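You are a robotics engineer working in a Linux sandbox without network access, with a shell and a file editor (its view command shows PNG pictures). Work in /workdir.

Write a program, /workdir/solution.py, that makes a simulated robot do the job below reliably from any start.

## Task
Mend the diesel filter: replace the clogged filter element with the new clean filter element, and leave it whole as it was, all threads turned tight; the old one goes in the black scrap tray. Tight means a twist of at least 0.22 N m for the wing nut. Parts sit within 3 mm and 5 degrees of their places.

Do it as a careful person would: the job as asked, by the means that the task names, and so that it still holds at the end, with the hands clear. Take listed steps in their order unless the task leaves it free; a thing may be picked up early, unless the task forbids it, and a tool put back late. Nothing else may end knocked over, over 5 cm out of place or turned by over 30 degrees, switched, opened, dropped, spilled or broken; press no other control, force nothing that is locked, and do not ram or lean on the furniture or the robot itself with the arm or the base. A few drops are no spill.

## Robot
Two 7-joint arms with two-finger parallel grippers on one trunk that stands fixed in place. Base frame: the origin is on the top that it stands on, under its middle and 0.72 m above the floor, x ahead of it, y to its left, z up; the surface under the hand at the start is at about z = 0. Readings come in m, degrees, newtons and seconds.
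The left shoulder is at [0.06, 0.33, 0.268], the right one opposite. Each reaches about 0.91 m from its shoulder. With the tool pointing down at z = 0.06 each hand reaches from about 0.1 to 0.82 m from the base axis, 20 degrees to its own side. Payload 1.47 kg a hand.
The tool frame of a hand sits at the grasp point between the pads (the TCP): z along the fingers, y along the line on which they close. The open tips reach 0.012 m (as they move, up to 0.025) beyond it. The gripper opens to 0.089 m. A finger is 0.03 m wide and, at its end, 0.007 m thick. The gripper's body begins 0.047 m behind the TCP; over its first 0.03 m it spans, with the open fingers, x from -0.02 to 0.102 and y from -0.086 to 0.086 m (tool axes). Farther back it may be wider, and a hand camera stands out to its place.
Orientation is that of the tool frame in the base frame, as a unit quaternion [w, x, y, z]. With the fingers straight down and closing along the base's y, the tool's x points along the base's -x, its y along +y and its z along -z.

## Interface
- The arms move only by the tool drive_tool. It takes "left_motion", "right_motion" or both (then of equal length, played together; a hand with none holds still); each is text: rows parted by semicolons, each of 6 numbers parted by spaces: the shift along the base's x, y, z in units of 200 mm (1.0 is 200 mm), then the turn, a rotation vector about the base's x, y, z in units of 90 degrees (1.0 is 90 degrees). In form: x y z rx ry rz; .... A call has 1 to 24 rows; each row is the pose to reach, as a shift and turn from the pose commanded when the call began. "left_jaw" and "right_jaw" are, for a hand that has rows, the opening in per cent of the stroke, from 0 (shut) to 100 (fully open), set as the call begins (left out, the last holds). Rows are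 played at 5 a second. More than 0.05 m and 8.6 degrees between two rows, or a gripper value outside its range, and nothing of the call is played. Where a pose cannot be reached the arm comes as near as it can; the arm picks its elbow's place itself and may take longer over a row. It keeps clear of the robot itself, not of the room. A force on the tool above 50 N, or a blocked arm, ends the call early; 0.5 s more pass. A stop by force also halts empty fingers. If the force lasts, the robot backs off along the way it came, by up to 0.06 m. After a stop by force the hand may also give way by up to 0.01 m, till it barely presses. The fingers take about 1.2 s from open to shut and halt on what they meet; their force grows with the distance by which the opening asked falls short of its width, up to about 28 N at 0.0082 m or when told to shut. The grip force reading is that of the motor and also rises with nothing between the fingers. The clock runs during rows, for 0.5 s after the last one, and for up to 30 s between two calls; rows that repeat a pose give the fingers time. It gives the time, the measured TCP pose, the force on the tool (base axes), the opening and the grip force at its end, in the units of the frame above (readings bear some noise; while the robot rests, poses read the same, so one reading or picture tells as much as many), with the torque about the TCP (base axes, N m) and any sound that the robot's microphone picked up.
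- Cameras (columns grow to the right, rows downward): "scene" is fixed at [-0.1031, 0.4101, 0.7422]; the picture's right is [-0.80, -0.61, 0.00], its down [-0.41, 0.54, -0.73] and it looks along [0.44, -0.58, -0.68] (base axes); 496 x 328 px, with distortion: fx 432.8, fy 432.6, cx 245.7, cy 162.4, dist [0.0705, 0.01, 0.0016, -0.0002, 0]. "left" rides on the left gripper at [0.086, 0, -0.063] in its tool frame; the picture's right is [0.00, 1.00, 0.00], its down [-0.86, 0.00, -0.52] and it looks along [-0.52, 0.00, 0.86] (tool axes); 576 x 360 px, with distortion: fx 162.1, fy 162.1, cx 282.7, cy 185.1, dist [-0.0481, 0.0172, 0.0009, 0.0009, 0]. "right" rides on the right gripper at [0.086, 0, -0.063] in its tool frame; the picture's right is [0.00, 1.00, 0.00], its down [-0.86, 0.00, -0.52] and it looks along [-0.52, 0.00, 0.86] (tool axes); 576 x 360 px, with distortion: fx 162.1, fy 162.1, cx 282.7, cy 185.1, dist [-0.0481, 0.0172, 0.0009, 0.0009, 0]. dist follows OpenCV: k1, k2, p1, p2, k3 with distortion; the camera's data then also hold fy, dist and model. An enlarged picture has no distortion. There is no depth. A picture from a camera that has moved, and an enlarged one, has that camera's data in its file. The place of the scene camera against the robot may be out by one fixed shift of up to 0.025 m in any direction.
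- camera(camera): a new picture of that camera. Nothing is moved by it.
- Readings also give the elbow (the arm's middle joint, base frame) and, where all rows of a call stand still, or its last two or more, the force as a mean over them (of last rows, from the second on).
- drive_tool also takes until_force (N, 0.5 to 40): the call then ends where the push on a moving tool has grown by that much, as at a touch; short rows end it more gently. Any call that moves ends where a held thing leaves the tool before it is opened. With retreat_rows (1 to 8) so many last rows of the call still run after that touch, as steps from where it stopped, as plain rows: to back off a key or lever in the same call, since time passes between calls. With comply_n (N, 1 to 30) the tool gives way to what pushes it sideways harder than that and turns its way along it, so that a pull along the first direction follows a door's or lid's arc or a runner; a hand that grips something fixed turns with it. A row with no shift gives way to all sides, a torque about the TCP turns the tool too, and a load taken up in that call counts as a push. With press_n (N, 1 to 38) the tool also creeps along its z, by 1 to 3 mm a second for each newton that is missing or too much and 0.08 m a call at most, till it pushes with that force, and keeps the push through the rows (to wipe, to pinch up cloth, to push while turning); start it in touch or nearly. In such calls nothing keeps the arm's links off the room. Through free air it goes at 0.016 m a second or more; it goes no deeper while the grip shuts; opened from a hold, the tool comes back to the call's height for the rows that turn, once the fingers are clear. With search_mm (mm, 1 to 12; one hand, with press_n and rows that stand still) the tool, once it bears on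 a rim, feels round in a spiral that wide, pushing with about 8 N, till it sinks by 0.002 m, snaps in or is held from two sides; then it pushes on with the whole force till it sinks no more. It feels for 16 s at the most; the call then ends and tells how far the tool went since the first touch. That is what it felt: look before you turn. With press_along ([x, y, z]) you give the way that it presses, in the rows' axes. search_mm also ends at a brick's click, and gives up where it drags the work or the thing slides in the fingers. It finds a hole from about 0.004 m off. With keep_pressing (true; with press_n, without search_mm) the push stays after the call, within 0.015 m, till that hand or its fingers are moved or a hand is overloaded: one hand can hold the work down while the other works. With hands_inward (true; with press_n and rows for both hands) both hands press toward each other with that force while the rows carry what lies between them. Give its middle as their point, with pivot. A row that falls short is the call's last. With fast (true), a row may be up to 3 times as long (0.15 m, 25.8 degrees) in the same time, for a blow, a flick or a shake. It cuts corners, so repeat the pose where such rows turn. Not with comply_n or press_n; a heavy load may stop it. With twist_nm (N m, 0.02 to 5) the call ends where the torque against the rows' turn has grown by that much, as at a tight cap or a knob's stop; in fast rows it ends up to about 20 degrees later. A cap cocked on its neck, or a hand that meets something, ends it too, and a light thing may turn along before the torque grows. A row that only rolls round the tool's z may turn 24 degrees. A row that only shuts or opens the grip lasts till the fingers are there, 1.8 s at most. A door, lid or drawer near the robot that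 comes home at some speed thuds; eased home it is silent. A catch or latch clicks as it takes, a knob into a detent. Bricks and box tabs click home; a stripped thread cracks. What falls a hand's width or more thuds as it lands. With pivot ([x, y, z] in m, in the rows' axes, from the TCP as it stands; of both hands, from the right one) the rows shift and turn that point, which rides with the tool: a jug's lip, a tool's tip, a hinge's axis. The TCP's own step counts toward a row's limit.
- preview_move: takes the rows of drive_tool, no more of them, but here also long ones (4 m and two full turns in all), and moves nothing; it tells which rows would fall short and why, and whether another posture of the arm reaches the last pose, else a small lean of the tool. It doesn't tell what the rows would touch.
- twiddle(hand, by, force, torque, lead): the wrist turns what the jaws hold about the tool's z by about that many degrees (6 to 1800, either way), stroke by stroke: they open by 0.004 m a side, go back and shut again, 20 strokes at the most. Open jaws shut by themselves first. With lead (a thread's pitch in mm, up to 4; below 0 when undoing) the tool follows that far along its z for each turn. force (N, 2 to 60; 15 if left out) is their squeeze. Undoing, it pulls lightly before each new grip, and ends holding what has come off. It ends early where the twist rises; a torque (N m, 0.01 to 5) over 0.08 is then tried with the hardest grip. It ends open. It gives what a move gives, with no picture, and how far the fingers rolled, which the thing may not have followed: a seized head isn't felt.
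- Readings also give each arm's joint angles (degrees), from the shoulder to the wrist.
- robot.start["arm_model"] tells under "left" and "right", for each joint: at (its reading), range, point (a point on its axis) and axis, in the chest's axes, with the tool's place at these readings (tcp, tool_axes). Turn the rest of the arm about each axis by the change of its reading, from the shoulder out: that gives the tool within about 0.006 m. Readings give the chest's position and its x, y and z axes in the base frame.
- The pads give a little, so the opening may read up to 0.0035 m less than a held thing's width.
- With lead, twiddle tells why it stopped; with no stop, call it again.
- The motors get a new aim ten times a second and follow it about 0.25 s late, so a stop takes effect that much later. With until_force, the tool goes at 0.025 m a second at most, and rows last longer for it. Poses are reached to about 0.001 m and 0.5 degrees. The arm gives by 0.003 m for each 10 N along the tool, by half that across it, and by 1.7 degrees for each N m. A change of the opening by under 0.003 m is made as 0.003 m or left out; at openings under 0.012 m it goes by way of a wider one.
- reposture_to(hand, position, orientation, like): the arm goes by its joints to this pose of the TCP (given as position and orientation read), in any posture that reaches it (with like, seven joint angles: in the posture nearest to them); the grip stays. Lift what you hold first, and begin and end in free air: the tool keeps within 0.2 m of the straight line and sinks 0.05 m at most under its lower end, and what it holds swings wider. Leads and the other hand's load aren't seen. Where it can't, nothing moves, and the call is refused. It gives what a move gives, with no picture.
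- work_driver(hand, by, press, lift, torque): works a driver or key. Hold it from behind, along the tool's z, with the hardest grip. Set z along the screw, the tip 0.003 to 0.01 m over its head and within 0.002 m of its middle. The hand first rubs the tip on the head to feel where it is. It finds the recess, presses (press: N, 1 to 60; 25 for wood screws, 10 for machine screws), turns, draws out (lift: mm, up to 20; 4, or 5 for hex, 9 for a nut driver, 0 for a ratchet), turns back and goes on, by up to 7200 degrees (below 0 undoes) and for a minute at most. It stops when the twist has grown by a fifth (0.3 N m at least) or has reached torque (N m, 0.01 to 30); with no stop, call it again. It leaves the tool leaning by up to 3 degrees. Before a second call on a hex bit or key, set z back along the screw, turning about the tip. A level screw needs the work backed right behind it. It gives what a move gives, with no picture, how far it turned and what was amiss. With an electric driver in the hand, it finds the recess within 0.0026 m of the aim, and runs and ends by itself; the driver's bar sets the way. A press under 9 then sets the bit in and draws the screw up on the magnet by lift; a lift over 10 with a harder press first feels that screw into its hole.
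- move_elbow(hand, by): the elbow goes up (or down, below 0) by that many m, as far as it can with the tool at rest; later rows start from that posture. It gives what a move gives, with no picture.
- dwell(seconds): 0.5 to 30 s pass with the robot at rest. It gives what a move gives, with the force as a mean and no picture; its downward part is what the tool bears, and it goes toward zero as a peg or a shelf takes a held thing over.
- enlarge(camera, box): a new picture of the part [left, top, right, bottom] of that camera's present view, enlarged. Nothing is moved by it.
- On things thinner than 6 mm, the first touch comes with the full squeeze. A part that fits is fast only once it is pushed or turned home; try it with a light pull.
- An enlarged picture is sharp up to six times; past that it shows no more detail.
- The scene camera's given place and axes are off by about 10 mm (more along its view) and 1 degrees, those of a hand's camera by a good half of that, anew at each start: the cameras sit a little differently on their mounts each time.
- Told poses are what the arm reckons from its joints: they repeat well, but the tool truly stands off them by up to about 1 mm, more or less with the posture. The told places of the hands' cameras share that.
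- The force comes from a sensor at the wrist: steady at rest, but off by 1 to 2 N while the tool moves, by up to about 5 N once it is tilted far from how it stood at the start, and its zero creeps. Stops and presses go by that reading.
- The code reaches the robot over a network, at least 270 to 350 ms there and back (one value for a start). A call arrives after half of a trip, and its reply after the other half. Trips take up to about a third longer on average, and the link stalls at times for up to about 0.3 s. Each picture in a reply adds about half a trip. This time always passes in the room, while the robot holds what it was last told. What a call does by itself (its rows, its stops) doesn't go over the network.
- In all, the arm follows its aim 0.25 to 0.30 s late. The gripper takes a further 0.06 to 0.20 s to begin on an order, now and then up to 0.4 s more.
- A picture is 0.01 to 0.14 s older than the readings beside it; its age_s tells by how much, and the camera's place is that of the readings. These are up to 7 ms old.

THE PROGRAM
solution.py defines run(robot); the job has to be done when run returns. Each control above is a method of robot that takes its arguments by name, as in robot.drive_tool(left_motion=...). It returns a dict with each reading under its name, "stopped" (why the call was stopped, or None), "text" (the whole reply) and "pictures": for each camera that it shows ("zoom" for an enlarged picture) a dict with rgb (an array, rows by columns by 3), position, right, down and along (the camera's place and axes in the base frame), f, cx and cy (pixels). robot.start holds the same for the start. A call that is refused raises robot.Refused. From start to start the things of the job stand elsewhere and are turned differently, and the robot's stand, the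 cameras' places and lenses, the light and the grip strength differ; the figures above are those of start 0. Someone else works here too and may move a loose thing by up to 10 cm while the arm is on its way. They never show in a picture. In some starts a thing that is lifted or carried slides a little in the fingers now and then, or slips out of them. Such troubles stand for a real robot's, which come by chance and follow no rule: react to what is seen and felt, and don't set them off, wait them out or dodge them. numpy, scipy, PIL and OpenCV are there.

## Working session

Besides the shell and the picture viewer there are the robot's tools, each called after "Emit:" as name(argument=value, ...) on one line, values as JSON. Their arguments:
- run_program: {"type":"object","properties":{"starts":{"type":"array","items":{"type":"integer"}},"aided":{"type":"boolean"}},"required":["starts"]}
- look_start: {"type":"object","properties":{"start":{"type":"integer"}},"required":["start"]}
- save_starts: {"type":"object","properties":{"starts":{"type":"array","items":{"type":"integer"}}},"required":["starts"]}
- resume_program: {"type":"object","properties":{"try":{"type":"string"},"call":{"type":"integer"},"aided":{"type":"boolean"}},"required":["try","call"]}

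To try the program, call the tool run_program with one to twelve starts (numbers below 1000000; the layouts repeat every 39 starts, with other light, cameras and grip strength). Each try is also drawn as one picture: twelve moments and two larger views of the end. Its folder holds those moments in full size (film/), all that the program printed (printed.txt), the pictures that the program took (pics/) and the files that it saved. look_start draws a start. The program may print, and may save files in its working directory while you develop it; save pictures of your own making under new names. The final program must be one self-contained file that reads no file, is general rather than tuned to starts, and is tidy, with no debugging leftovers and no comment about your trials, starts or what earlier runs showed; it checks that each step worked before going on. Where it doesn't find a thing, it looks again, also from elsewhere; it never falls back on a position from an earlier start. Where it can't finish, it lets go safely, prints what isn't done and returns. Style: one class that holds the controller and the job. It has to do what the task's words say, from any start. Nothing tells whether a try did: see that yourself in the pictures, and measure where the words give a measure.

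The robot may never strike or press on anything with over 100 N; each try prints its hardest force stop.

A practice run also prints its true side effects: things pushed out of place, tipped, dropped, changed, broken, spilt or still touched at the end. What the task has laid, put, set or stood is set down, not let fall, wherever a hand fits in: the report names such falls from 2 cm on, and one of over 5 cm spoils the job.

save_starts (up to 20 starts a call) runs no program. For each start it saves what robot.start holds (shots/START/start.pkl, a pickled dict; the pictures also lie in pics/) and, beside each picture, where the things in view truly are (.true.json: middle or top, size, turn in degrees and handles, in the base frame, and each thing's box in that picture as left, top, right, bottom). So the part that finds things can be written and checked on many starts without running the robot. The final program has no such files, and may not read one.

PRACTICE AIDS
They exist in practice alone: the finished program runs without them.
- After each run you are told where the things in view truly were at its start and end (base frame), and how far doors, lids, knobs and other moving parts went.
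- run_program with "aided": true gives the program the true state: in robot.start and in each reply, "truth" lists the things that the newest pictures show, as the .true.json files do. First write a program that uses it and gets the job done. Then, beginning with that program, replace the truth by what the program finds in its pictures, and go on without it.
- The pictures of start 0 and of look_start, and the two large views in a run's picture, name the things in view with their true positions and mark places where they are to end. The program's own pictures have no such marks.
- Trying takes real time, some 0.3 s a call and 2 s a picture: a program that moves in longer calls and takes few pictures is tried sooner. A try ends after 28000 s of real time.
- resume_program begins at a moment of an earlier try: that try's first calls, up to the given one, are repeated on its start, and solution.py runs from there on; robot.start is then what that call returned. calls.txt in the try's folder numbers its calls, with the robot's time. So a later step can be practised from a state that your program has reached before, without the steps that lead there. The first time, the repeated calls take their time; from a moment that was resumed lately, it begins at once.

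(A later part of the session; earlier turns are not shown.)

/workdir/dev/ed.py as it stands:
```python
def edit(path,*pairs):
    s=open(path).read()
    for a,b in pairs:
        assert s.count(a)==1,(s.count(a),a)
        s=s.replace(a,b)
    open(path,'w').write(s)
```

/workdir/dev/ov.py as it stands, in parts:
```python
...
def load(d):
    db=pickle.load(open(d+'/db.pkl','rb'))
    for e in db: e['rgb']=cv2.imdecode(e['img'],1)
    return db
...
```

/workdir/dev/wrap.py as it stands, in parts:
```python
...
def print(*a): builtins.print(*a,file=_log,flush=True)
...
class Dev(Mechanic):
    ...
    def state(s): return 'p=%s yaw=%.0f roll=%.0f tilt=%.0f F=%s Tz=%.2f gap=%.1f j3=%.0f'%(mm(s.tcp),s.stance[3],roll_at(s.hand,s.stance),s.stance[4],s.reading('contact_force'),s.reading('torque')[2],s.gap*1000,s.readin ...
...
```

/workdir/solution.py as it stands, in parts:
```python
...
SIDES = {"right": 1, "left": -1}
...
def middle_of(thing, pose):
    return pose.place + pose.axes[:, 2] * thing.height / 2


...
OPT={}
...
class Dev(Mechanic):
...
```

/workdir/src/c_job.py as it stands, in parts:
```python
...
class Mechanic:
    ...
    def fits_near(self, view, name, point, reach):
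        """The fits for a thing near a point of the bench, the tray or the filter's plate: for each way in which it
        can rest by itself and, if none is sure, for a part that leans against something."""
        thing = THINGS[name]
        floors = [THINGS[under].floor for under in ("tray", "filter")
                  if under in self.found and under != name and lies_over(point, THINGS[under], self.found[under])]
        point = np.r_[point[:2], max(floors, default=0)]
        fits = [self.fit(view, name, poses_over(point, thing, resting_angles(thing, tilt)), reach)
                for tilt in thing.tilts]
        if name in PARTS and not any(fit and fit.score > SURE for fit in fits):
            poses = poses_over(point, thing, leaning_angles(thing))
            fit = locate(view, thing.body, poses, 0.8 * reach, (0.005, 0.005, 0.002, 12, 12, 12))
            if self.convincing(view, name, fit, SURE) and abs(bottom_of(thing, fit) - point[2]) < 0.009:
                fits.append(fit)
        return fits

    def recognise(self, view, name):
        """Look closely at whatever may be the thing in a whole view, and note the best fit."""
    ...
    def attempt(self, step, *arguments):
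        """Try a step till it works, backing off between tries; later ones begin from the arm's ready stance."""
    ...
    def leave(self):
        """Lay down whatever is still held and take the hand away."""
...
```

```bash
cd /workdir && sed -n 481,1000p src/c_job.py
```

```text
            raise RuntimeError("the fingers have missed their hold")

    def take_over(self, name, pose, release=0, purpose="fitting"):
        """Note that the fingers hold a part that lay in that pose."""
        self.load = SimpleNamespace(name=name, place=(pose.place - self.tcp) @ self.tool, axes=self.tool.T @ pose.axes,
                                    release=release, purpose=purpose)
        self.found.pop(name, None)
        if name in self.stack:
            self.stack.remove(name)
        if purpose == "fitting":
            self.see_load(may_have_slid=False)

    def let_go(self):
        """Open the fingers and return the pose in which the load is left."""
        pose, self.load = self.held, None
        self.set_jaws(self.gap + 0.02)
        return pose

    def grip_at(self, stance, width, purpose="fitting"):
        self.follow(drawn_back(stance, 0.035))
        if not self.feel(stance):
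            self.settle(stance)
        elif purpose != "moving" or np.linalg.norm(self.tcp - stance[:3]) > 0.013:
            raise RuntimeError("the open fingers have met something")
        self.shut_on(width, purpose)

    def go_over_stud(self, name):
        gap = NUT_GAP if name == "nut" else THINGS[name].width + 0.02
        stance, _ = self.easiest(self.hand, self.stud_stances(name), gap, ["filter"])
        stance[2] = self.cruising_height()
        self.travel(stance, gap)

    def inspect(self, name):
        """Bring the open hand over the stud, measure the filter afresh and return the pose of its top part."""
        self.go_over_stud(name)
        pose = self.on_stud(self.see_again("filter"), name)
        if not pose:
            self.stack.remove(name)
            raise RuntimeError(f"the {THINGS[name].label} is not on the stud")
        return pose

    def lift_from_stud(self, name):
        thing, pose = THINGS[name], self.inspect(name)
        if pose.place[2] < thing.seat + 0.002:
            pose.place[2] = thing.seat
        self.grip_at(np.r_[pose.place + thing.grip * UP, self.stance[3], 0], thing.width)
        self.take_over(name, pose)
        if self.feel(shifted(self.stance, 0.015 * UP), 15):
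            self.let_go()
            self.stack.append(name)
            raise RuntimeError(f"the {thing.label} does not come off")
        self.rise()

    def take_as_planned(self, name, planned):
        """Measure a part from close by and grip it; False if it turns out to need another hold."""
        was_upright = is_upright(self.found[name])
        self.see_again(name)
        if is_upright(self.found[name]) != was_upright:
            return False
        hold = holds(THINGS[name], self.found[name])[planned.index]
        turns = abs(wrap(hold.stances[:, 3:] - planned.stance[3:])).max(1)
        if turns.min() > 20:
            return False
        self.grip_at(hold.stances[turns.argmin()], hold.width, hold.purpose)
        self.take_over(name, self.found[name], hold.release, hold.purpose)
        return True

    def pick_up(self, name):
        """Take a part from the bench. A stance from which it cannot be seen or gripped is avoided from then on."""
        for _ in range(3):
            planned = self.best_hold(self.hand, name)
            if planned.merit < -0.04:
                raise RuntimeError(f"there is no room to take the {THINGS[name].label}")
            self.travel(drawn_back(planned.stance, 0.055), planned.width + 0.025)
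            try:
                if self.take_as_planned(name, planned):
                    return self.follow(shifted(self.stance, 0.02 * UP), 0.01)
            except RuntimeError:
                self.snags[self.hand].append(planned.stance)
                raise
        raise RuntimeError(f"the views of the {THINGS[name].label} do not agree")

    def fetch(self, name):
        """Take a part from the bench, first setting a loose neighbour aside if that is in the way."""
        merit = self.best_hold(self.hand, name).merit
        for other in ("nut", "cup", "lid", "new"):
            crowded = merit < -0.004 and other in self.found
            if crowded and self.best_hold(self.hand, name, [other]).merit > merit + 0.004:
                self.pick_up(other)
                self.set_aside()
                break
        self.pick_up(name)

    def set_down(self, stance):
        """Lower the load until it touches down near that stance, let go, draw back and see that it stands there."""
        name = self.load.name
        self.travel(shifted(stance, 0.09 * UP))
        touched = self.feel(shifted(stance, 0.02 * UP), 6, 0.005) or self.feel(shifted(stance, -0.008 * UP), 2.5)
        if not touched or self.tcp[2] > stance[2] + 0.018:
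            self.bare &= np.linalg.norm((MAP - self.held.place)[..., :2], axis=-1) > 0.05
            raise RuntimeError(f"the {THINGS[name].label} does not touch down where it should")
        slid = (self.tcp[2] - stance[2]) * UP
        pose = self.let_go()
        self.found[name] = make_pose(pose.place - slid, pose.axes)
        self.follow(drawn_back(self.stance, 0.055), 0.02)
        self.see_again(name)

    def set_aside(self):
        """Set the load on a free spot. If it will not stand upright there, lay it turned for a hold that rights it."""
        if self.load.purpose == "righting" and not self.has_room(self.room_to_right, self.load.name):
            self.load.release = self.stance[4]      # it is left for the other hand to right
        spots = self.free_spots(self.hand, self.load.release)
        rolls = np.zeros(1) if self.load.release > 10 else np.arange(-LARGEST_ROLL, LARGEST_ROLL + 1, 20)
        stances = np.vstack([self.carrying(spot, yaw_at(self.hand, spot, rolls)) for spot in spots])
        costs = np.repeat(0.0018 * np.sqrt(np.arange(len(spots))), len(rolls))
        axis = tool_axes(stances) @ self.load.axes[:, 2]
        if axis[0, 2] < 0.5:
            righting = np.c_[stances[:, :3], heading(axis) + 180, np.full(len(stances), -25)]
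            costs += 2e-4 * abs(roll_at(self.hand, righting))
            costs -= self.room(self.hand, righting, self.gap + 0.025).clip(-0.1, 0.01)
        self.set_down(self.easiest(self.hand, stances, self.gap + 0.025, costs=costs)[0])

    def set_in_tray(self):
        for again in (False, True):
            tray = self.found["tray"]
            stances = self.tray_stances(0.004)
            stances = self.carrying(stances[::24, :3], stances[:24, 3])
            costs = 0.2 * np.linalg.norm(stances[:, :2] - tray.place[:2], axis=1)
            stance, _ = self.easiest(self.hand, stances, self.gap + 0.02, ["tray"], costs)
            if not again:
                self.hover(stance)
                self.see_again("tray")
        self.set_down(stance)
        self.scrapped = True

    def is_put_away(self, name):
        """Whether a part lies on the bench, or the clogged element in the tray; one that fell in is set anew."""
        if name not in self.found or name != "old":
            return name in self.found
        middle = middle_of(THINGS[name], self.found[name])
        inside = lies_over(middle, THINGS["tray"], self.found["tray"]) and middle[2] < 0.05
        return inside and (self.scrapped or self.best_hold(self.hand, name).merit < 0)

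    def lower_till_it_rests(self, stance):
        """Feel down toward a stance, and go on past mere rubbing for as long as the load still sinks."""
        self.feel(stance, 4, 0.002)
        for _ in range(4):
            before = self.tcp[2]
            if not self.feel(stance, 7, 0.002) and self.tcp[2] < stance[2] + 0.003:
                raise RuntimeError(f"nothing bears the {THINGS[self.load.name].label} where its seat should be")
            if self.tcp[2] > before - 0.001:
                return

    def slip_on_stud(self):
        """Lower the load over the stud until it rests on its seat, or the nut on the start of the thread."""
        name = self.load.name
        thing, stud = THINGS[name], self.found["filter"]
        seat = THREAD_START if name == "nut" else thing.seat
        if name == "nut":
            yaw = yaw_at(self.hand, stud.place, self.stroke_middle(self.hand)[0] - 90)
        else:
            stances = self.stud_stances(name)
            as_before = self.stance[3] + heading(stud.axes[:, 0]) - heading(self.held.axes[:, 0])
            stances[:, 3] += as_before
            costs = 0 if name == "new" else 1e-4 * abs(wrap(stances[:, 3] - as_before))
            yaw = self.easiest(self.hand, stances, self.gap + 0.02, ["filter"], costs)[0][3]
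        self.hover(self.carrying(stud.place, [yaw])[0])
        self.see_again("filter")
        self.see_load()
        heights = np.array([CRUISE, STUD_TOP + 0.012, seat - 0.006])
        high, low, goal = self.carrying(self.found["filter"].place + heights[:, None] * UP, [yaw])
        self.follow(high)
        self.settle(low)
        for spiral in (0, 1.5, 4, 6):
            if spiral:      # the part bears on the stud's end, so it feels round for the way in
                self.drive(np.zeros((2, 6)), press_n=6, search_mm=spiral)
                goal = np.r_[self.tcp[:2], self.carrying((seat - 0.006) * UP, [yaw])[0, 2:]]
            self.lower_till_it_rests(goal)
            self.see_load()
            if self.held.place[2] < min(seat + 0.012, STUD_TOP - 0.005):
                self.stack.append(name)
                return self.let_go()
        self.rise()
        self.set_aside()
        raise RuntimeError(f"the {thing.label} does not go onto the stud")

    # ------------------------------------------------------------ the wing nut

    def grip_nut(self, roll):
        """Bring the fingers round to the wings, as near to that roll as they allow, and shut them on the hub."""
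        nut, pose = THINGS["nut"], None
        if self.tcp[2] < STUD_TOP + 0.035 and np.linalg.norm((self.tcp - self.found["filter"].place)[:2]) < 0.005:
            self.set_jaws(NUT_GAP)
            self.spin(-180 * np.round((roll - roll_at(self.hand, self.stance)) / 180), 22)
            pose = self.on_stud(self.see_again("filter"), "nut")
        pose = pose or self.inspect("nut")
        yaw = yaw_at(self.hand, pose.place, roll)
        stance = np.r_[pose.place + nut.grip * UP, yaw + wrap(2 * (heading(pose.axes[:, 0]) - yaw)) / 2, 0]
        self.follow(np.r_[stance[:2], self.tcp[2], stance[3:]])
        if self.tcp[2] > stance[2] + 0.005 and self.feel(stance):
            raise RuntimeError("the open fingers have met something")
        self.settle(stance)
        self.shut_on(nut.width)
        return pose

    def wind(self, angle, step, **options):
        """Turn the nut and follow its thread; above 0 undoes it."""
        return self.spin(angle, step, PITCH * angle / 360, **options)

    def pull_at_nut(self):
        """Try the nut with a light pull; True if it has come off the stud."""
        start = self.stance
        self.feel(shifted(start, 0.005 * UP), 5, 0.001)
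        if self.tcp[2] > start[2] + 0.002 and not self.feel(shifted(start, 0.018 * UP), 10, 0.002):
            return True
        self.feel(start, 5, 0.001)
        return False

    def unscrew_nut(self):
        middle = self.stroke_middle(self.hand)[0]
        for _ in range(24):
            pose = self.grip_nut(middle + 30)
            place, axes = (pose.place - self.tcp) @ self.tool, self.tool.T @ pose.axes
            stroke = roll_at(self.hand, self.stance) - middle + 90
            if pose.place[2] < THREAD_START - 0.0025:
                self.wind(stroke, 20)
                continue
            if not self.pull_at_nut():
                self.wind(min(stroke, 180), 7.6, twist_nm=0.2)
                if not self.pull_at_nut():
                    continue
            self.take_over("nut", make_pose(self.tcp + self.tool @ place, self.tool @ axes))
            return self.rise()
        raise RuntimeError("the wing nut does not come off")

    def snug_up(self, last_roll):
        """Tighten by small steps; True once the nut holds back hard enough, False if it needs a new grip."""
        twists = [0]
        while len(twists) < 17 and roll_at(self.hand, self.stance) < last_roll:
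            self.wind(-3.5, 2)
            twists.append(self.twist())
            if twists[-1] > TIGHT or min(twists[-4:]) > FIRM:
                return True
        return False

    def tighten_nut(self):
        self.put_on("nut")
        middle = self.stroke_middle(self.hand)[0]
        for _ in range(24):
            self.grip_nut(middle - 30)
            stroke = max(roll_at(self.hand, self.stance) - middle - 90, -180)
            if self.wind(stroke, 7.6, twist_nm=0.15) and self.snug_up(middle + 120):
                self.set_jaws(NUT_GAP)
                if self.inspect("nut").place[2] < THINGS["nut"].seat + 0.0025:
                    return
                self.unscrew_nut()
                raise RuntimeError("the wing nut came fast before it was down on the lid")
        raise RuntimeError("the wing nut does not come tight")

    # ------------------------------------------------------------ the job

    def track_down(self, name):
        """Find whatever has been lost from sight; a dropped part may have fallen back onto the stud."""
        if self.load and self.load.name != name:
            self.set_aside()
        self.search("filter", *(["tray"] if name == "old" else []))
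        if name not in self.found and name not in self.stack and not self.load:
            self.go_over_stud(name)
            if self.on_stud(self.look(self.found["filter"].place + 0.11 * UP, 0.11), name):
                self.stack.append(name)
            else:
                self.search(name)

    def take_off(self, name):
        """Bring a part from the stud to the bench, or the clogged element to the scrap tray."""
        self.track_down(name)
        for _ in range(4):
            if self.is_put_away(name):
                return
            if not self.load:
                self.choose_hand(name, self.room_at_tray if name == "old" else None)
                if name not in self.stack:
                    self.fetch(name)
                elif name == "nut":
                    self.unscrew_nut()
                else:
                    self.lift_from_stud(name)
            if name == "old" and self.has_room(self.room_at_tray, name):
                self.set_in_tray()
            else:
                self.set_aside()
        raise RuntimeError(f"the {THINGS[name].label} does not come to its place")

    def put_on(self, name):
        """Bring a part from the bench to its seat, standing it up first if it has fallen over."""
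        thing = THINGS[name]
        self.track_down(name)
        for _ in range(7):
            if name in self.stack:
                if self.inspect(name).place[2] < (THREAD_START if name == "nut" else thing.seat) + 0.0025:
                    return
                self.lift_from_stud(name)
            elif not self.load:
                self.choose_hand(name, self.room_at_stud if is_upright(self.found[name]) else self.room_to_right)
                self.fetch(name)
            if self.load.purpose != "fitting" or not self.has_room(self.room_at_stud, name):
                self.set_aside()
            else:
                self.slip_on_stud()
        raise RuntimeError(f"the {thing.label} does not come to its seat")

    def get_ready(self):
        """Find the walls, draw both arms back (first the one that reaches farther across) and fold the left away."""
        for self.hand in SIDES:
            self.bare |= bare_bench(self.look(), MAP)
        self.walls = find_walls(self.bare)
        for self.hand in sorted(SIDES, key=lambda hand: -SIDES[hand] * self.readings[f"{hand}_position"][1]):
            self.rise(FOLDING[0][2])
            self.swing_through(FOLDING[:1])
        self.hand = "left"
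        self.swing_through(FOLDING[1:])
        self.hand = "right"

    def back_off(self):
        """Get clear of the work, with the load if there is one."""
        if not self.load:
            self.set_jaws(min(self.gap + 0.02, STROKE) if self.gap > 0.002 else 0.04)
        self.raise_elbow()
        self.rise()

    def attempt(self, step, *arguments):
        """Try a step till it works, backing off between tries; later ones begin from the arm's ready stance."""
        for failures in range(TRIES):
            try:
                if failures > 0:
                    self.back_off()
                if failures > 1:
                    self.travel(polar_stance(self.hand, *FOLDING[0]))
                return step(*arguments)
            except RuntimeError as trouble:
                if failures == TRIES - 1:
                    raise
                print(f"Trying again: {trouble}.")

    def leave(self):
        """Lay down whatever is still held and take the hand away."""
        try:
            self.back_off()
            if self.load:
                self.attempt(lambda: self.load and self.set_aside())
            self.rise(0.33)
        except RuntimeError as trouble:
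            print(f"The hand could not be taken clear: {trouble}.")

    def mend_filter(self):
        steps = [("get ready", self.get_ready), ("survey the bench", self.survey)]
        steps += [(f"take off the {THINGS[name].label}", self.take_off, name) for name in ("nut", "lid", "cup", "old")]
        steps += [(f"put on the {THINGS[name].label}", self.put_on, name) for name in ("new", "cup", "lid", "nut")]
        steps += [("tighten the wing nut", self.tighten_nut)]
        try:
            while steps:
                self.attempt(*steps[0][1:])
                steps.pop(0)
            print("The filter has its clean element and is tight; the clogged element is in the scrap tray.")
        except RuntimeError as trouble:
            print(f"Giving up: {trouble}. Not done: {', '.join(step[0] for step in steps)}.")
        self.leave()


def run(robot):
    Mechanic(robot).mend_filter()
```

```bash
cd /workdir && cat dev/wrap.py | head -220; cat dev/build.py; ls runs/039_start142 | head -20; cat dev/sum.sh; cat dev/f.sh
```

```text
# ======== dev wrapper
import builtins, pickle, traceback, time
np.set_printoptions(precision=1, suppress=True, linewidth=250)
_log=open('log.txt','w')
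def print(*a): builtins.print(*a,file=_log,flush=True)
NM={'filter':'filter bowl','tray':'black scrap tray','nut':'wing nut','lid':'filter lid','cup':'brass clamp cup','new':'clean filter element','old':'clogged filter element'}
OPT={}
#OPT#
def mm(v): return str(np.round(np.array(v,float)*1000,1).tolist()).replace(', ',' ')
class Dev(Mechanic):
    def __init__(s,robot):
        super().__init__(robot); s.truth={}; s.db=[]; s.depth=0; s.n=0; s.tag=''; s.take(robot.start); s.dropped=set(); s.wmin=(9,); s.dmax=(0,)
    def take(s,r):
        for t in r.get('truth') or []: s.truth[t['name']]=t
    def say(s,*a): print('%4.0f #%d'%(s.readings['clock'],s.n),' '*s.depth+' '.join(str(x) for x in a))
    def call(s,control,**k):
        try: r=super().call(control,**k)
        except RuntimeError as e: s.say('REFUSED',control,e); raise
        s.n+=1; s.take(r)
        for key,v in r.items():
            if key in('text','pictures','truth','clock','stopped','arm_model','taken') or key.startswith(('chest','stopped')) or 'times;' in key or 'hardest press' in key or 'stops so far' in key or 'allow a turn' in key or 'first touch' in key: continue
            if key.split('_',1)[-1] in('position','orientation','contact_force','torque','finger_gap','grip_force','joint angles','elbow','mean force'): continue
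            if control!='move_elbow': s.say('KEY',key,v)
        if 'search_mm' in k: s.say('SPIRAL',k['search_mm'],(r.get('stopped') or '')[28:110],[v for key,v in r.items() if 'first touch' in key],s.truth['filter bowl']['centre'] if s.truth else '')
        elif r.get('stopped') and 'asked' not in r['stopped']: s.say('STOP',r['stopped'][:150])
        if len(s.walls) and control!='enlarge':
            e=s.reading('elbow'); w=(s.walls[:,2]-s.walls[:,:2]@e[:2]).min(); dev=np.linalg.norm(e-arm_balls(s.hand,s.stance[None])[0,6,:3])
            if s.readings['clock']>25:
                if w<s.wmin[0]: s.wmin=(round(w,3),s.hand,s.tag,s.n)
                if dev>s.dmax[0]: s.dmax=(round(dev,3),s.hand,s.tag,s.n)
        if control=='move_elbow': s.say('elbow',s.reading('joint angles'))
        return r
    def state(s): return 'p=%s yaw=%.0f roll=%.0f tilt=%.0f F=%s Tz=%.2f gap=%.1f j3=%.0f'%(mm(s.tcp),s.stance[3],roll_at(s.hand,s.stance),s.stance[4],s.reading('contact_force'),s.reading('torque')[2],s.gap*1000,s.reading('joint angles')[2])
    def err(s,name,pose):
        t=s.truth.get(NM[name])
        if not t or 'centre' not in t: return ''
        return 'err=%s tilt=%s'%(mm(middle_of(THINGS[name],pose)-t['centre']),t['tilt'])
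    def look(s,point=None,size=0):
        v=super().look(point,size); v.idx=len(s.db)
        if OPT.get('db',1):
            d={k:x for k,x in v.picture.items() if k!='rgb'}; d.update(tag=s.tag,img=cv2.imencode('.jpg' if OPT.get('jpg') else '.png',v.picture['rgb'])[1],pose=(v.tcp,v.tool),gap=v.gap,truth=dict(s.truth),t=s.readings['clock'],mount=v.mount,stack=list(s.stack),fits=[],hand=s.hand); s.db.append(d)
        return v
    def convincing(s,view,name,fit,least=0.32):
        ok=super().convincing(view,name,fit,least)
        if s.db: s.db[view.idx]['fits'].append((name,fit.place.copy(),fit.axes.copy(),fit.score,ok))
        s.say('  fit[%d]'%view.idx,name,'ok' if ok else 'NO','s=%.2f c=%.2f'%(fit.score,colour_share(view,THINGS[name],fit)),mm(fit.place),'y%.0f t%.0f'%(heading(fit.axes[:,0]),np.degrees(np.arccos(np.clip(fit.axes[2,2],-1,1)))),s.err(name,fit))
        return ok
    def easiest(s,hand,*a,**k):
        r=super().easiest(hand,*a,**k)
        if s.tag in('set_in_tray','set_aside'): s.say('  easiest',hand,mm(r[0][:3]),'roll %.0f tilt %.0f merit %.0f'%(roll_at(hand,r[0]),r[0][4],r[1]*1000))
        return r
    def best_hold(s,hand,name,ignore=()):
        h=super().best_hold(hand,name,ignore)
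        if s.tag=='pick_up': s.say('  hold',h.purpose,mm(h.stance[:3]),'roll %.0f tilt %.0f release %.0f merit %.1f'%(roll_at(hand,h.stance),h.stance[4],h.release,h.merit*1000))
        return h
    def feel(s,stance,force=3,step=0.003):
        r=super().feel(stance,force,step); s.say('  feel',force,'to z %.1f'%(stance[2]*1000),'TOUCH' if r else 'free',s.state()); return r
    def twist(s):
        r=super().twist(); s.say('  twist %.2f'%r,s.state()); return r
    def wind(s,angle,step,**k):
        r=super().wind(angle,step,**k); s.say('  wind %.0f'%angle,r,s.state()); return r
    def shut_on(s,*w):
        try: super().shut_on(*w)
        finally: s.say('  shut',s.state())
    def see_load(s,**k):
        super().see_load(**k); s.say('  load',mm(s.load.place))
    def choose_hand(s,name,room_at=None):
        s.say('choose',name,{h:(round(1000*s.room_at_stud(h,name)),round(1000*s.room_at_tray(h,name))) for h in SIDES} if 'tray' in s.found else ''); super().choose_hand(name,room_at)
    def calibrate_camera(s):
        super().calibrate_camera(); s.say('  mount',mm(s.mounts[s.hand]-s.lenses[s.hand].mount),'score %.2f'%s.found['filter'].score,s.err('filter',s.found['filter']))
    def follow(s,stances,*a,**k):
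        st=np.atleast_2d(stances)
        if len(st)>3 and len(s.walls) and s.readings['clock']>25:
            r=s.clearance(s.hand,st,s.gap,[n for n in s.found if n!='tray' or s.tag=='set_down'] if st[:,2].min()<0.2 else (),reach=False)
            if r.min()<-0.008: s.say('  TIGHT %.0f'%(r.min()*1000),s.hand,mm(st[r.argmin(),:3]),st[r.argmin(),3:])
        return super().follow(stances,*a,**k)
    def swing_to(s,st):
        super().swing_to(st)
        if s.readings['clock']>40 and s.tag!='use': s.say('  swung',s.state(),s.reading('joint angles'))
#HOOKS#
def _trace(name):
    f=getattr(Dev,name)
    def g(s,*a,**k):
        s.say(name,*[x for x in a if isinstance(x,str)]); s.depth+=1; old,s.tag=s.tag,name
        try: return f(s,*a,**k)
        except RuntimeError as e:
            if not getattr(e,'told',0): s.say('FAIL',name,e,s.state()); e.told=1
            raise
        finally: s.depth-=1; s.tag=old
    setattr(Dev,name,g)
for _n in 'get_ready survey use recognise calibrate_camera take_off put_on tighten_nut unscrew_nut lift_from_stud fetch pick_up set_down set_aside set_in_tray slip_on_stud back_off leave'.split(): _trace(_n)
def run(robot):
    t0=time.time(); d=Dev(robot)
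    try: (getattr(d,OPT['main']) if 'main' in OPT else d.mend_filter)()
    except Exception: print(traceback.format_exc())
    print('END real %.0f cpu %.0f'%(time.time()-t0,time.process_time()),'elbow-wall',*d.wmin,'elbow-dev',*d.dmax)
    pickle.dump(d.db,open('db.pkl','wb')); pickle.dump({k:getattr(d,k) for k in('walls','bare','leaflet','found','mounts')},open('state.pkl','wb'))
import sys
# usage: build.py final | dev [opt-python] [hooks-file]
parts=[open('/workdir/src/%s.py'%n).read().rstrip('\n')+'\n' for n in('a_head','b_vision','c_job')]
src='\n\n'.join(parts)
open('/workdir/dev/sol.py','w').write(src)
if sys.argv[1]=='dev':
    w=open('/workdir/dev/wrap.py').read()
    if len(sys.argv)>2: w=w.replace('#OPT#','OPT.update(%s)'%sys.argv[2])
    if len(sys.argv)>3: w=w.replace('#HOOKS#',open(sys.argv[3]).read())
    src+=w
compile(src,'solution.py','exec')
open('/workdir/solution.py','w').write(src)
calls.txt
db.pkl
film
film.png
log.txt
pics
printed.txt
solution.py
state.pkl
# summary of a batch: sum.sh 016
for d in /workdir/runs/$1_*; do echo "== $(basename $d)"; grep -E "FAIL|STOP|KEY|REFUSED|POSTURE| NO |Giving|Trying|Traceback|Error|END|The filter|could not|twist|TIGHT|SPIRAL" $d/log.txt | grep -vE "recognise|${2:-zzzz}" | cut -c1-${3:-200}; done
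# f.sh run start t0 t1 [exclude] [width]
awk -v a=$3 -v b=$4 '$1+0>=a && $1+0<=b' /workdir/runs/$1_start$2/log.txt | grep -vE "${5:- NO }" | sed -E 's/#[0-9]+ +//; s/; the commanded.*measured one//; s/\(the readings are from after the stop\)//' | cut -c1-${6:-190}
```

```bash
cd /workdir && ls dev/; cat dev/h_drop.py; grep -n "" runs/039_start142/calls.txt | sed -n '1,3p;395,420p' | cut -c1-160; grep -E "^ 5[78][0-9] " runs/039_start142/log.txt | cut -c1-120
```

```text
aided.py
build.py
bundle.out
bundle.py
db.py
e1.py
e2.py
e3.py
e30.py
e31.py
e32.py
e33.py
e4.py
e5.py
e6.py
e7.py
ed.py
f.sh
h_drop.py
h_elbow.py
h_jam.py
h_layout.py
h_lost.py
h_off.py
h_ready.py
h_tips.py
last.sh
layouts.py
lib.py
m.png
mk_lost.py
mont.py
o
o.txt
ortho.py
ov.py
s.png
scenes0.png
scenes12.png
scenes24.png
scenes36.png
shapes.py
sol.py
sum.sh
t1.py
t10.py
t11.py
t12.py
t13.py
t14.py
t15.py
t16.py
t17.py
t18.py
t19.py
t2.py
t20.py
t21.py
t22.py
t3.py
t4.py
t5.py
t6.py
t7.py
t8.py
t9.py
v.py
wrap.py
    def layout(s):
        tab={(0.197, 0.002, 0.344, 0.205): 0, (0.332, -0.25, 0.052, -0.139): 1, (0.135, -0.161, 0.088, 0.077): 2, (0.196, -0.031, 0.286, 0.177): 3, (0.162, 0.014, 0.347, 0.088): 4, (0.196, -0.139, 0.215, 0.03): 5, (0.24, -0.246, 0.176, -0.02): 6, (0.236, -0.167, 0.196, 0.006): 7, (0.195, 0.075, 0.37, 0.116): 8, (0.177, 0.005, 0.095, 0.185): 9, (0.178, -0.041, 0.267, 0.15): 10, (0.212, -0.012, 0.161, 0.148): 11, (0.165, -0.179, 0.102, -0.019): 12, (0.229, -0.253, 0.347, -0.135): 13, (0.277, 0.112, 0.187, 0.334): 14, (0.171, -0.006, 0.335, 0.15): 15, (0.291, -0.255, 0.221, -0.08): 16, (0.148, -0.15, 0.302, -0.233): 17, (0.203, 0.105, 0.224, 0.304): 18, (0.252, -0.278, 0.269, -0.06): 19, (0.283, -0.2, 0.167, 0.046): 20, (0.181, -0.02, 0.199, 0.153): 21, (0.162, -0.008, 0.138,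 0.195): 22, (0.327, -0.162, 0.209, -0.241): 23, (0.219, 0.043, 0.219, 0.327): 24, (0.224, -0.175, 0.147, 0.006): 25, (0.17, 0.161, 0.404, 0.101): 26, (0.222, 0.057, 0.215, 0.264): 27, (0.364, -0.197, 0.095, -0.048): 28, (0.221, 0.056, 0.406, 0.138): 29, (0.206, 0.011, 0.045, 0.125): 30, (0.192, -0.072, 0.11, 0.129): 31, (0.196, 0.085, 0.29, 0.338): 32, (0.187, 0.046, 0.202, 0.232): 33, (0.328, -0.187, 0.258, 0.038): 34, (0.234, 0.049, 0.256, 0.238): 35, (0.26, -0.084, 0.171, 0.045): 36, (0.204, -0.149, 0.191, 0.049): 37, (0.178, -0.032, 0.194, 0.156): 38}
        p=np.r_[s.truth['filter bowl']['centre'][:2],s.truth['clean filter element']['centre'][:2]]
        return tab[min(tab,key=lambda k:np.linalg.norm(p-k))]
    def slip_on_stud(s):
        if getattr(s,'fetching',0): raise StopIteration
        return super().slip_on_stud()
    def choose_hand(s,name,room_at=None):
        if getattr(s,'force',0):
            s.use(s.force); s.force=0
            if s.hand not in s.mounts: s.calibrate_camera()
        else:
            s.say('choose',name,{h:round(1000*room_at(h,name)) for h in SIDES} if room_at else ''); super().choose_hand(name,room_at)
    def get(s,name):
        s.fetching=1
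        try: s.put_on(name)
        except StopIteration: pass
        finally: s.fetching=0
        if not s.load: s.lift_from_stud(name)
    def drop(s,rng,kind):
        name=s.load.name; stud=s.found['filter'].place; d=direction(np.array(rng.uniform(-80,80)))
        p,tilt=[(stud+0.006*d,0),(stud+rng.uniform(0.04,0.1)*d,rng.uniform(0,10)),(min(s.free_spots(s.hand,0),key=lambda p:np.linalg.norm(p-(0.36,-0.05,0))),rng.choice([-25,25])),(min(s.free_spots(s.hand,0),key=lambda p:np.linalg.norm(p-(0.4,0.2,0))),rng.choice([-25,25]))][kind]
        s.rise(); s.load.release=tilt; s.travel(s.carrying(p+CRUISE*UP,[yaw_at(s.hand,p,0)])[0])
        s.say('DROP',name,kind,mm(p),tilt); s.load=None; s.truth.pop(NM[name],0)
        s.drive([np.r_[d*0.012*k*(kind>0),0,0,0] for k in (1,2,3,3,3,3,3,3,3,3)],0.088)
        s.call('camera',camera='scene'); s.call('camera',camera=s.hand); t=s.truth.get(NM[name])
        s.say('LIES',name,t and (t['centre'],t['tilt'],t['yaw'],mm(np.array(t['centre'])-stud)))
    def test(s):
        s.attempt(s.get_ready); s.attempt(s.survey)
        n=s.layout(); name,kinds=OPT['plan'][n]; rng=np.random.default_rng(n+OPT.get('seed',0))
        for part in ('nut','lid','cup','old'):
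            if name=='new' and 0 not in kinds: break
            s.attempt(s.take_off,part)
            if part==name: break
        for kind in kinds:
            if kind==3 and s.hand=='right':
                if s.load: s.set_aside()
                s.force='left'
            if not s.load: s.attempt(s.get,name)
            s.force=0
            try: s.drop(rng,kind)
            except RuntimeError as e:
                s.say('HARNESS',e); s.back_off()
                if s.load: s.load.release=0
            if kind==3: s.force='left'
            if name=='old':
                s.attempt(s.take_off,'old'); s.say('RECOVERED'); break
            else:
                s.attempt(s.get,name); s.say('RECOVERED')
            if s.readings["clock"]>1100: break
        s.leave()
    def look2(s,point=None,size=0):
        if s.readings['clock']>1600: raise KeyError('harness time is up')
        return s._look(point,size)
Dev._look=Dev.look; Dev.look=Dev.look2
1:1 0.2 s camera
2:2 0.7 s camera
3:3 2.4 s drive_tool
395:395 810.3 s enlarge
396:396 814.3 s drive_tool
397:397 816.4 s drive_tool
398:398 819.0 s drive_tool
399:399 820.6 s drive_tool
400:400 824.2 s drive_tool
401:401 826.6 s drive_tool
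402:402 827.0 s enlarge
403:403 829.8 s drive_tool
404:404 832.5 s drive_tool
405:405 835.4 s drive_tool
406:406 835.8 s camera
407:407 836.2 s enlarge
408:408 838.7 s enlarge
409:409 843.5 s drive_tool
410:410 843.9 s camera
411:411 844.3 s enlarge
412:412 846.8 s enlarge
413:413 849.4 s enlarge
414:414 856.0 s drive_tool
415:415 858.9 s drive_tool
416:416 859.2 s enlarge
417:417 862.9 s drive_tool
418:418 865.0 s drive_tool
419:419 867.6 s drive_tool
420:420 869.9 s drive_tool
 571 #295      shut p=[653.3 -469.8 85.1] yaw=-194 roll=1 tilt=0 F=[-0.1 -0.1  0.3] Tz=0.00 gap=52.4 j3=-0
 571 #296      fit[49] new ok s=0.73 c=0.84 [653.6 -470.1 -0.0] y76 t0 err=[-0.4 0.9 -0.5] tilt=0
 571 #296      load [0.3 -0.1 85.1]
 573 #297  slip_on_stud
 576 #298   KEY heard thud
 576 #298   STOP stopped in row 10 (right hand): the held thing left the tool; the commanded pose is now the measured on
 576 #298   FAIL slip_on_stud the part has slipped from the fingers p=[634.9 -465.7 389.4] yaw=-194 roll=1 tilt=-0 F=[-0
 576 #298 back_off
 585 #302 put_on new
 588 #304  elbow [ 26.6 -45.1   8.2 121.2   6.1 103.5  -6.1]
```

```bash
cd /workdir && cat dev/h_lost.py dev/mk_lost.py; sed -n 296,304p runs/039_start142/calls.txt; cat dev/ed.py; python3 -c "
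import pickle
d=pickle.load(open('runs/039_start142/state.pkl','rb')); print(d['walls']); print({k:v.place for k,v in d['found'].items()}); print(d['mounts'])"
```

```text
    def test(s):
        s.hand='right'; s.stack=['new','cup','lid']; s.scrapped=True
        s.walls=np.array(OPT['walls']); s.mounts={'right':np.array(OPT['mount'])}
        s.bare=cv2.imdecode(np.frombuffer(bytes.fromhex(OPT['bare']),np.uint8),0)>0
        s.found={k:SimpleNamespace(place=np.array(p),axes=np.array(a),score=0.6) for k,(p,a) in OPT['found'].items()}
        s.survey()
        s.attempt(s.tighten_nut); s.leave()
_init=Dev.__init__
def _i(s,robot):
    st=dict(robot.start); pics={}
    for h in SIDES: r=robot.camera(camera=h); pics[h]=r['pictures'][h]
    st.update(robot.dwell(seconds=0.5)); st['pictures']=pics
    class R:
        def __getattr__(_,k): return st if k=='start' else getattr(robot,k)
    _init(s,R()); s.search0=s.search
    def srch(*n,least_views=0):
        if not least_views: s.search0(*n)
    s.search=srch
Dev.__init__=_i
import sys,pickle,subprocess; sys.path.insert(0,'/workdir/dev')
import numpy as np, cv2
st=pickle.load(open('/workdir/runs/027_start42/state.pkl','rb'))
opt=dict(main='test',jpg=1,walls=st['walls'].tolist(),mount=st['mounts']['right'].tolist(),bare=cv2.imencode('.png',st['bare'].astype(np.uint8)*255)[1].tobytes().hex(),
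 found={k:(v.place.tolist(),v.axes.tolist()) for k,v in st['found'].items() if k!='nut'})
print({k:v for k,v in opt['found'].items()})
subprocess.run(['python3','/workdir/dev/build.py','dev',repr(opt),'/workdir/dev/h_lost.py'])
296 571.2 s enlarge
297 573.1 s drive_tool
298 576.1 s drive_tool
299 578.4 s drive_tool
300 579.7 s drive_tool
301 581.3 s drive_tool
302 584.9 s drive_tool
303 586.8 s drive_tool
304 588.1 s move_elbow
def edit(path,*pairs):
    s=open(path).read()
    for a,b in pairs:
        assert s.count(a)==1,(s.count(a),a)
        s=s.replace(a,b)
    open(path,'w').write(s)
[[ 1.000000e+00  0.000000e+00  7.950000e-01]
 [ 6.123234e-17 -1.000000e+00  8.350000e-01]]
{'nut': array([ 0.41941688, -0.2301419 ,  0.        ]), 'lid': array([0.31088442, 0.00973683, 0.        ]), 'cup': array([ 0.41058527, -0.08938339,  0.        ]), 'filter': array([ 0.22360122, -0.17513594,  0.        ]), 'tray': array([ 0.23504603, -0.39107566,  0.        ]), 'old': array([ 0.25473316, -0.39840872,  0.0045    ])}
{'right': array([ 8.50580017e-02, -1.52828004e-03, -6.10989090e-02, -4.20616793e-01,
       -4.27434850e-01,  1.52941252e+00])}
```

```bash
cd /workdir && cp -r src src_v7 && python3 - <<'E'
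import sys; sys.path.insert(0,'dev')
from ed import edit
edit('src/c_job.py',
('''        can rest by itself and, if none is sure, for a part that leans against something."""''',
 '''        can rest by itself and, if none is sure, for a part that leans against something. The empty bowl can pass
        for a pale part, so fits in its place are left out."""'''),
('''                fits.append(fit)
        return fits
''','''                fits.append(fit)
        bowl = self.found["filter"].place if "filter" in self.found else np.inf
        return [fit for fit in fits if fit and np.hypot(*(middle_of(thing, fit) - bowl)[:2]) > thing.radius + 0.008]
'''))
E
cat > dev/h_lost2.py <<'E'
    def test(s):
        s.hand='right'; s.stack=list(OPT['stack']); s.scrapped=True
        s.walls=np.array(OPT['walls']); s.mounts={'right':np.array(OPT['mount'])}; s.leaflet=OPT['leaflet']
        s.bare=cv2.imdecode(np.frombuffer(bytes.fromhex(OPT['bare']),np.uint8),0)>0
        s.found={k:SimpleNamespace(place=np.array(p),axes=np.array(a),score=0.6) for k,(p,a) in OPT['found'].items()}
        s.attempt(s.put_on,OPT['name']); s.leave()
_init=Dev.__init__
def _i(s,robot):
    st=dict(robot.start); pics={}
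    for h in SIDES: r=robot.camera(camera=h); pics[h]=r['pictures'][h]
    st.update(robot.dwell(seconds=0.5)); st['pictures']=pics
    class R:
        def __getattr__(_,k): return st if k=='start' else getattr(robot,k)
    _init(s,R())
Dev.__init__=_i
E
cat > dev/mk_lost2.py <<'E'
import sys,pickle,subprocess; sys.path.insert(0,'/workdir/dev')
import numpy as np, cv2
run,name,stack=sys.argv[1],sys.argv[2],[x for x in sys.argv[3].split(',') if x]
st=pickle.load(open('/workdir/runs/%s/state.pkl'%run,'rb'))
opt=dict(main='test',jpg=1,name=name,stack=stack,leaflet=np.round(st['leaflet'],4).tolist(),walls=st['walls'].tolist(),mount=st['mounts']['right'].tolist(),bare=cv2.imencode('.png',st['bare'].astype(np.uint8)*255)[1].tobytes().hex(),
 found={k:(v.place.tolist(),v.axes.tolist()) for k,v in st['found'].items() if k!=name})
subprocess.run(['python3','/workdir/dev/build.py','dev',repr(opt),'/workdir/dev/h_lost2.py'])
E
python3 dev/mk_lost2.py 039_start142 new "" && wc solution.py; ls runs | tail -3
```

```text
  1687  11767 102321 solution.py
039_start146
039_start147
039_start148
```

Emit:
resume_program(try="039_start142", call=302, aided=true)

```text
start 142: the program ran to its end; ended at 771 s after 82 calls; force stops 0; side effects: none; picture: runs/040_start142/film.png
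truly, at the start (base frame, m): filter bowl middle [0.224, -0.175, 0.076], turned -45.0 degrees; clean filter element middle [0.147, 0.006, 0.038], turned 156.0 degrees; filter lid middle [0.224, -0.175, 0.091], turned -45.0 degrees; wing nut middle [0.224, -0.175, 0.147], turned -45.0 degrees; scrap top [0.235, -0.391, 0.004], turned -109.0 degrees; black scrap tray middle [0.235, -0.391, 0.02], turned -109.0 degrees; leaflet middle [0.656, -0.101, 0.133], turned -92.0 degrees
truly, at the end (base frame, m): filter bowl middle [0.224, -0.175, 0.076], turned -45.0 degrees; clean filter element middle [0.745, -0.492, 0.027], turned 76.0 degrees; brass clamp cup middle [0.411, -0.09, 0.008], turned -80.0 degrees; filter lid middle [0.311, 0.01, 0.045], turned -41.0 degrees; wing nut middle [0.42, -0.231, 0.012], turned 46.0 degrees; clogged filter element middle [0.255, -0.398, 0.042], turned -100.0 degrees; scrap top [0.235, -0.391, 0.004], turned -109.0 degrees
```

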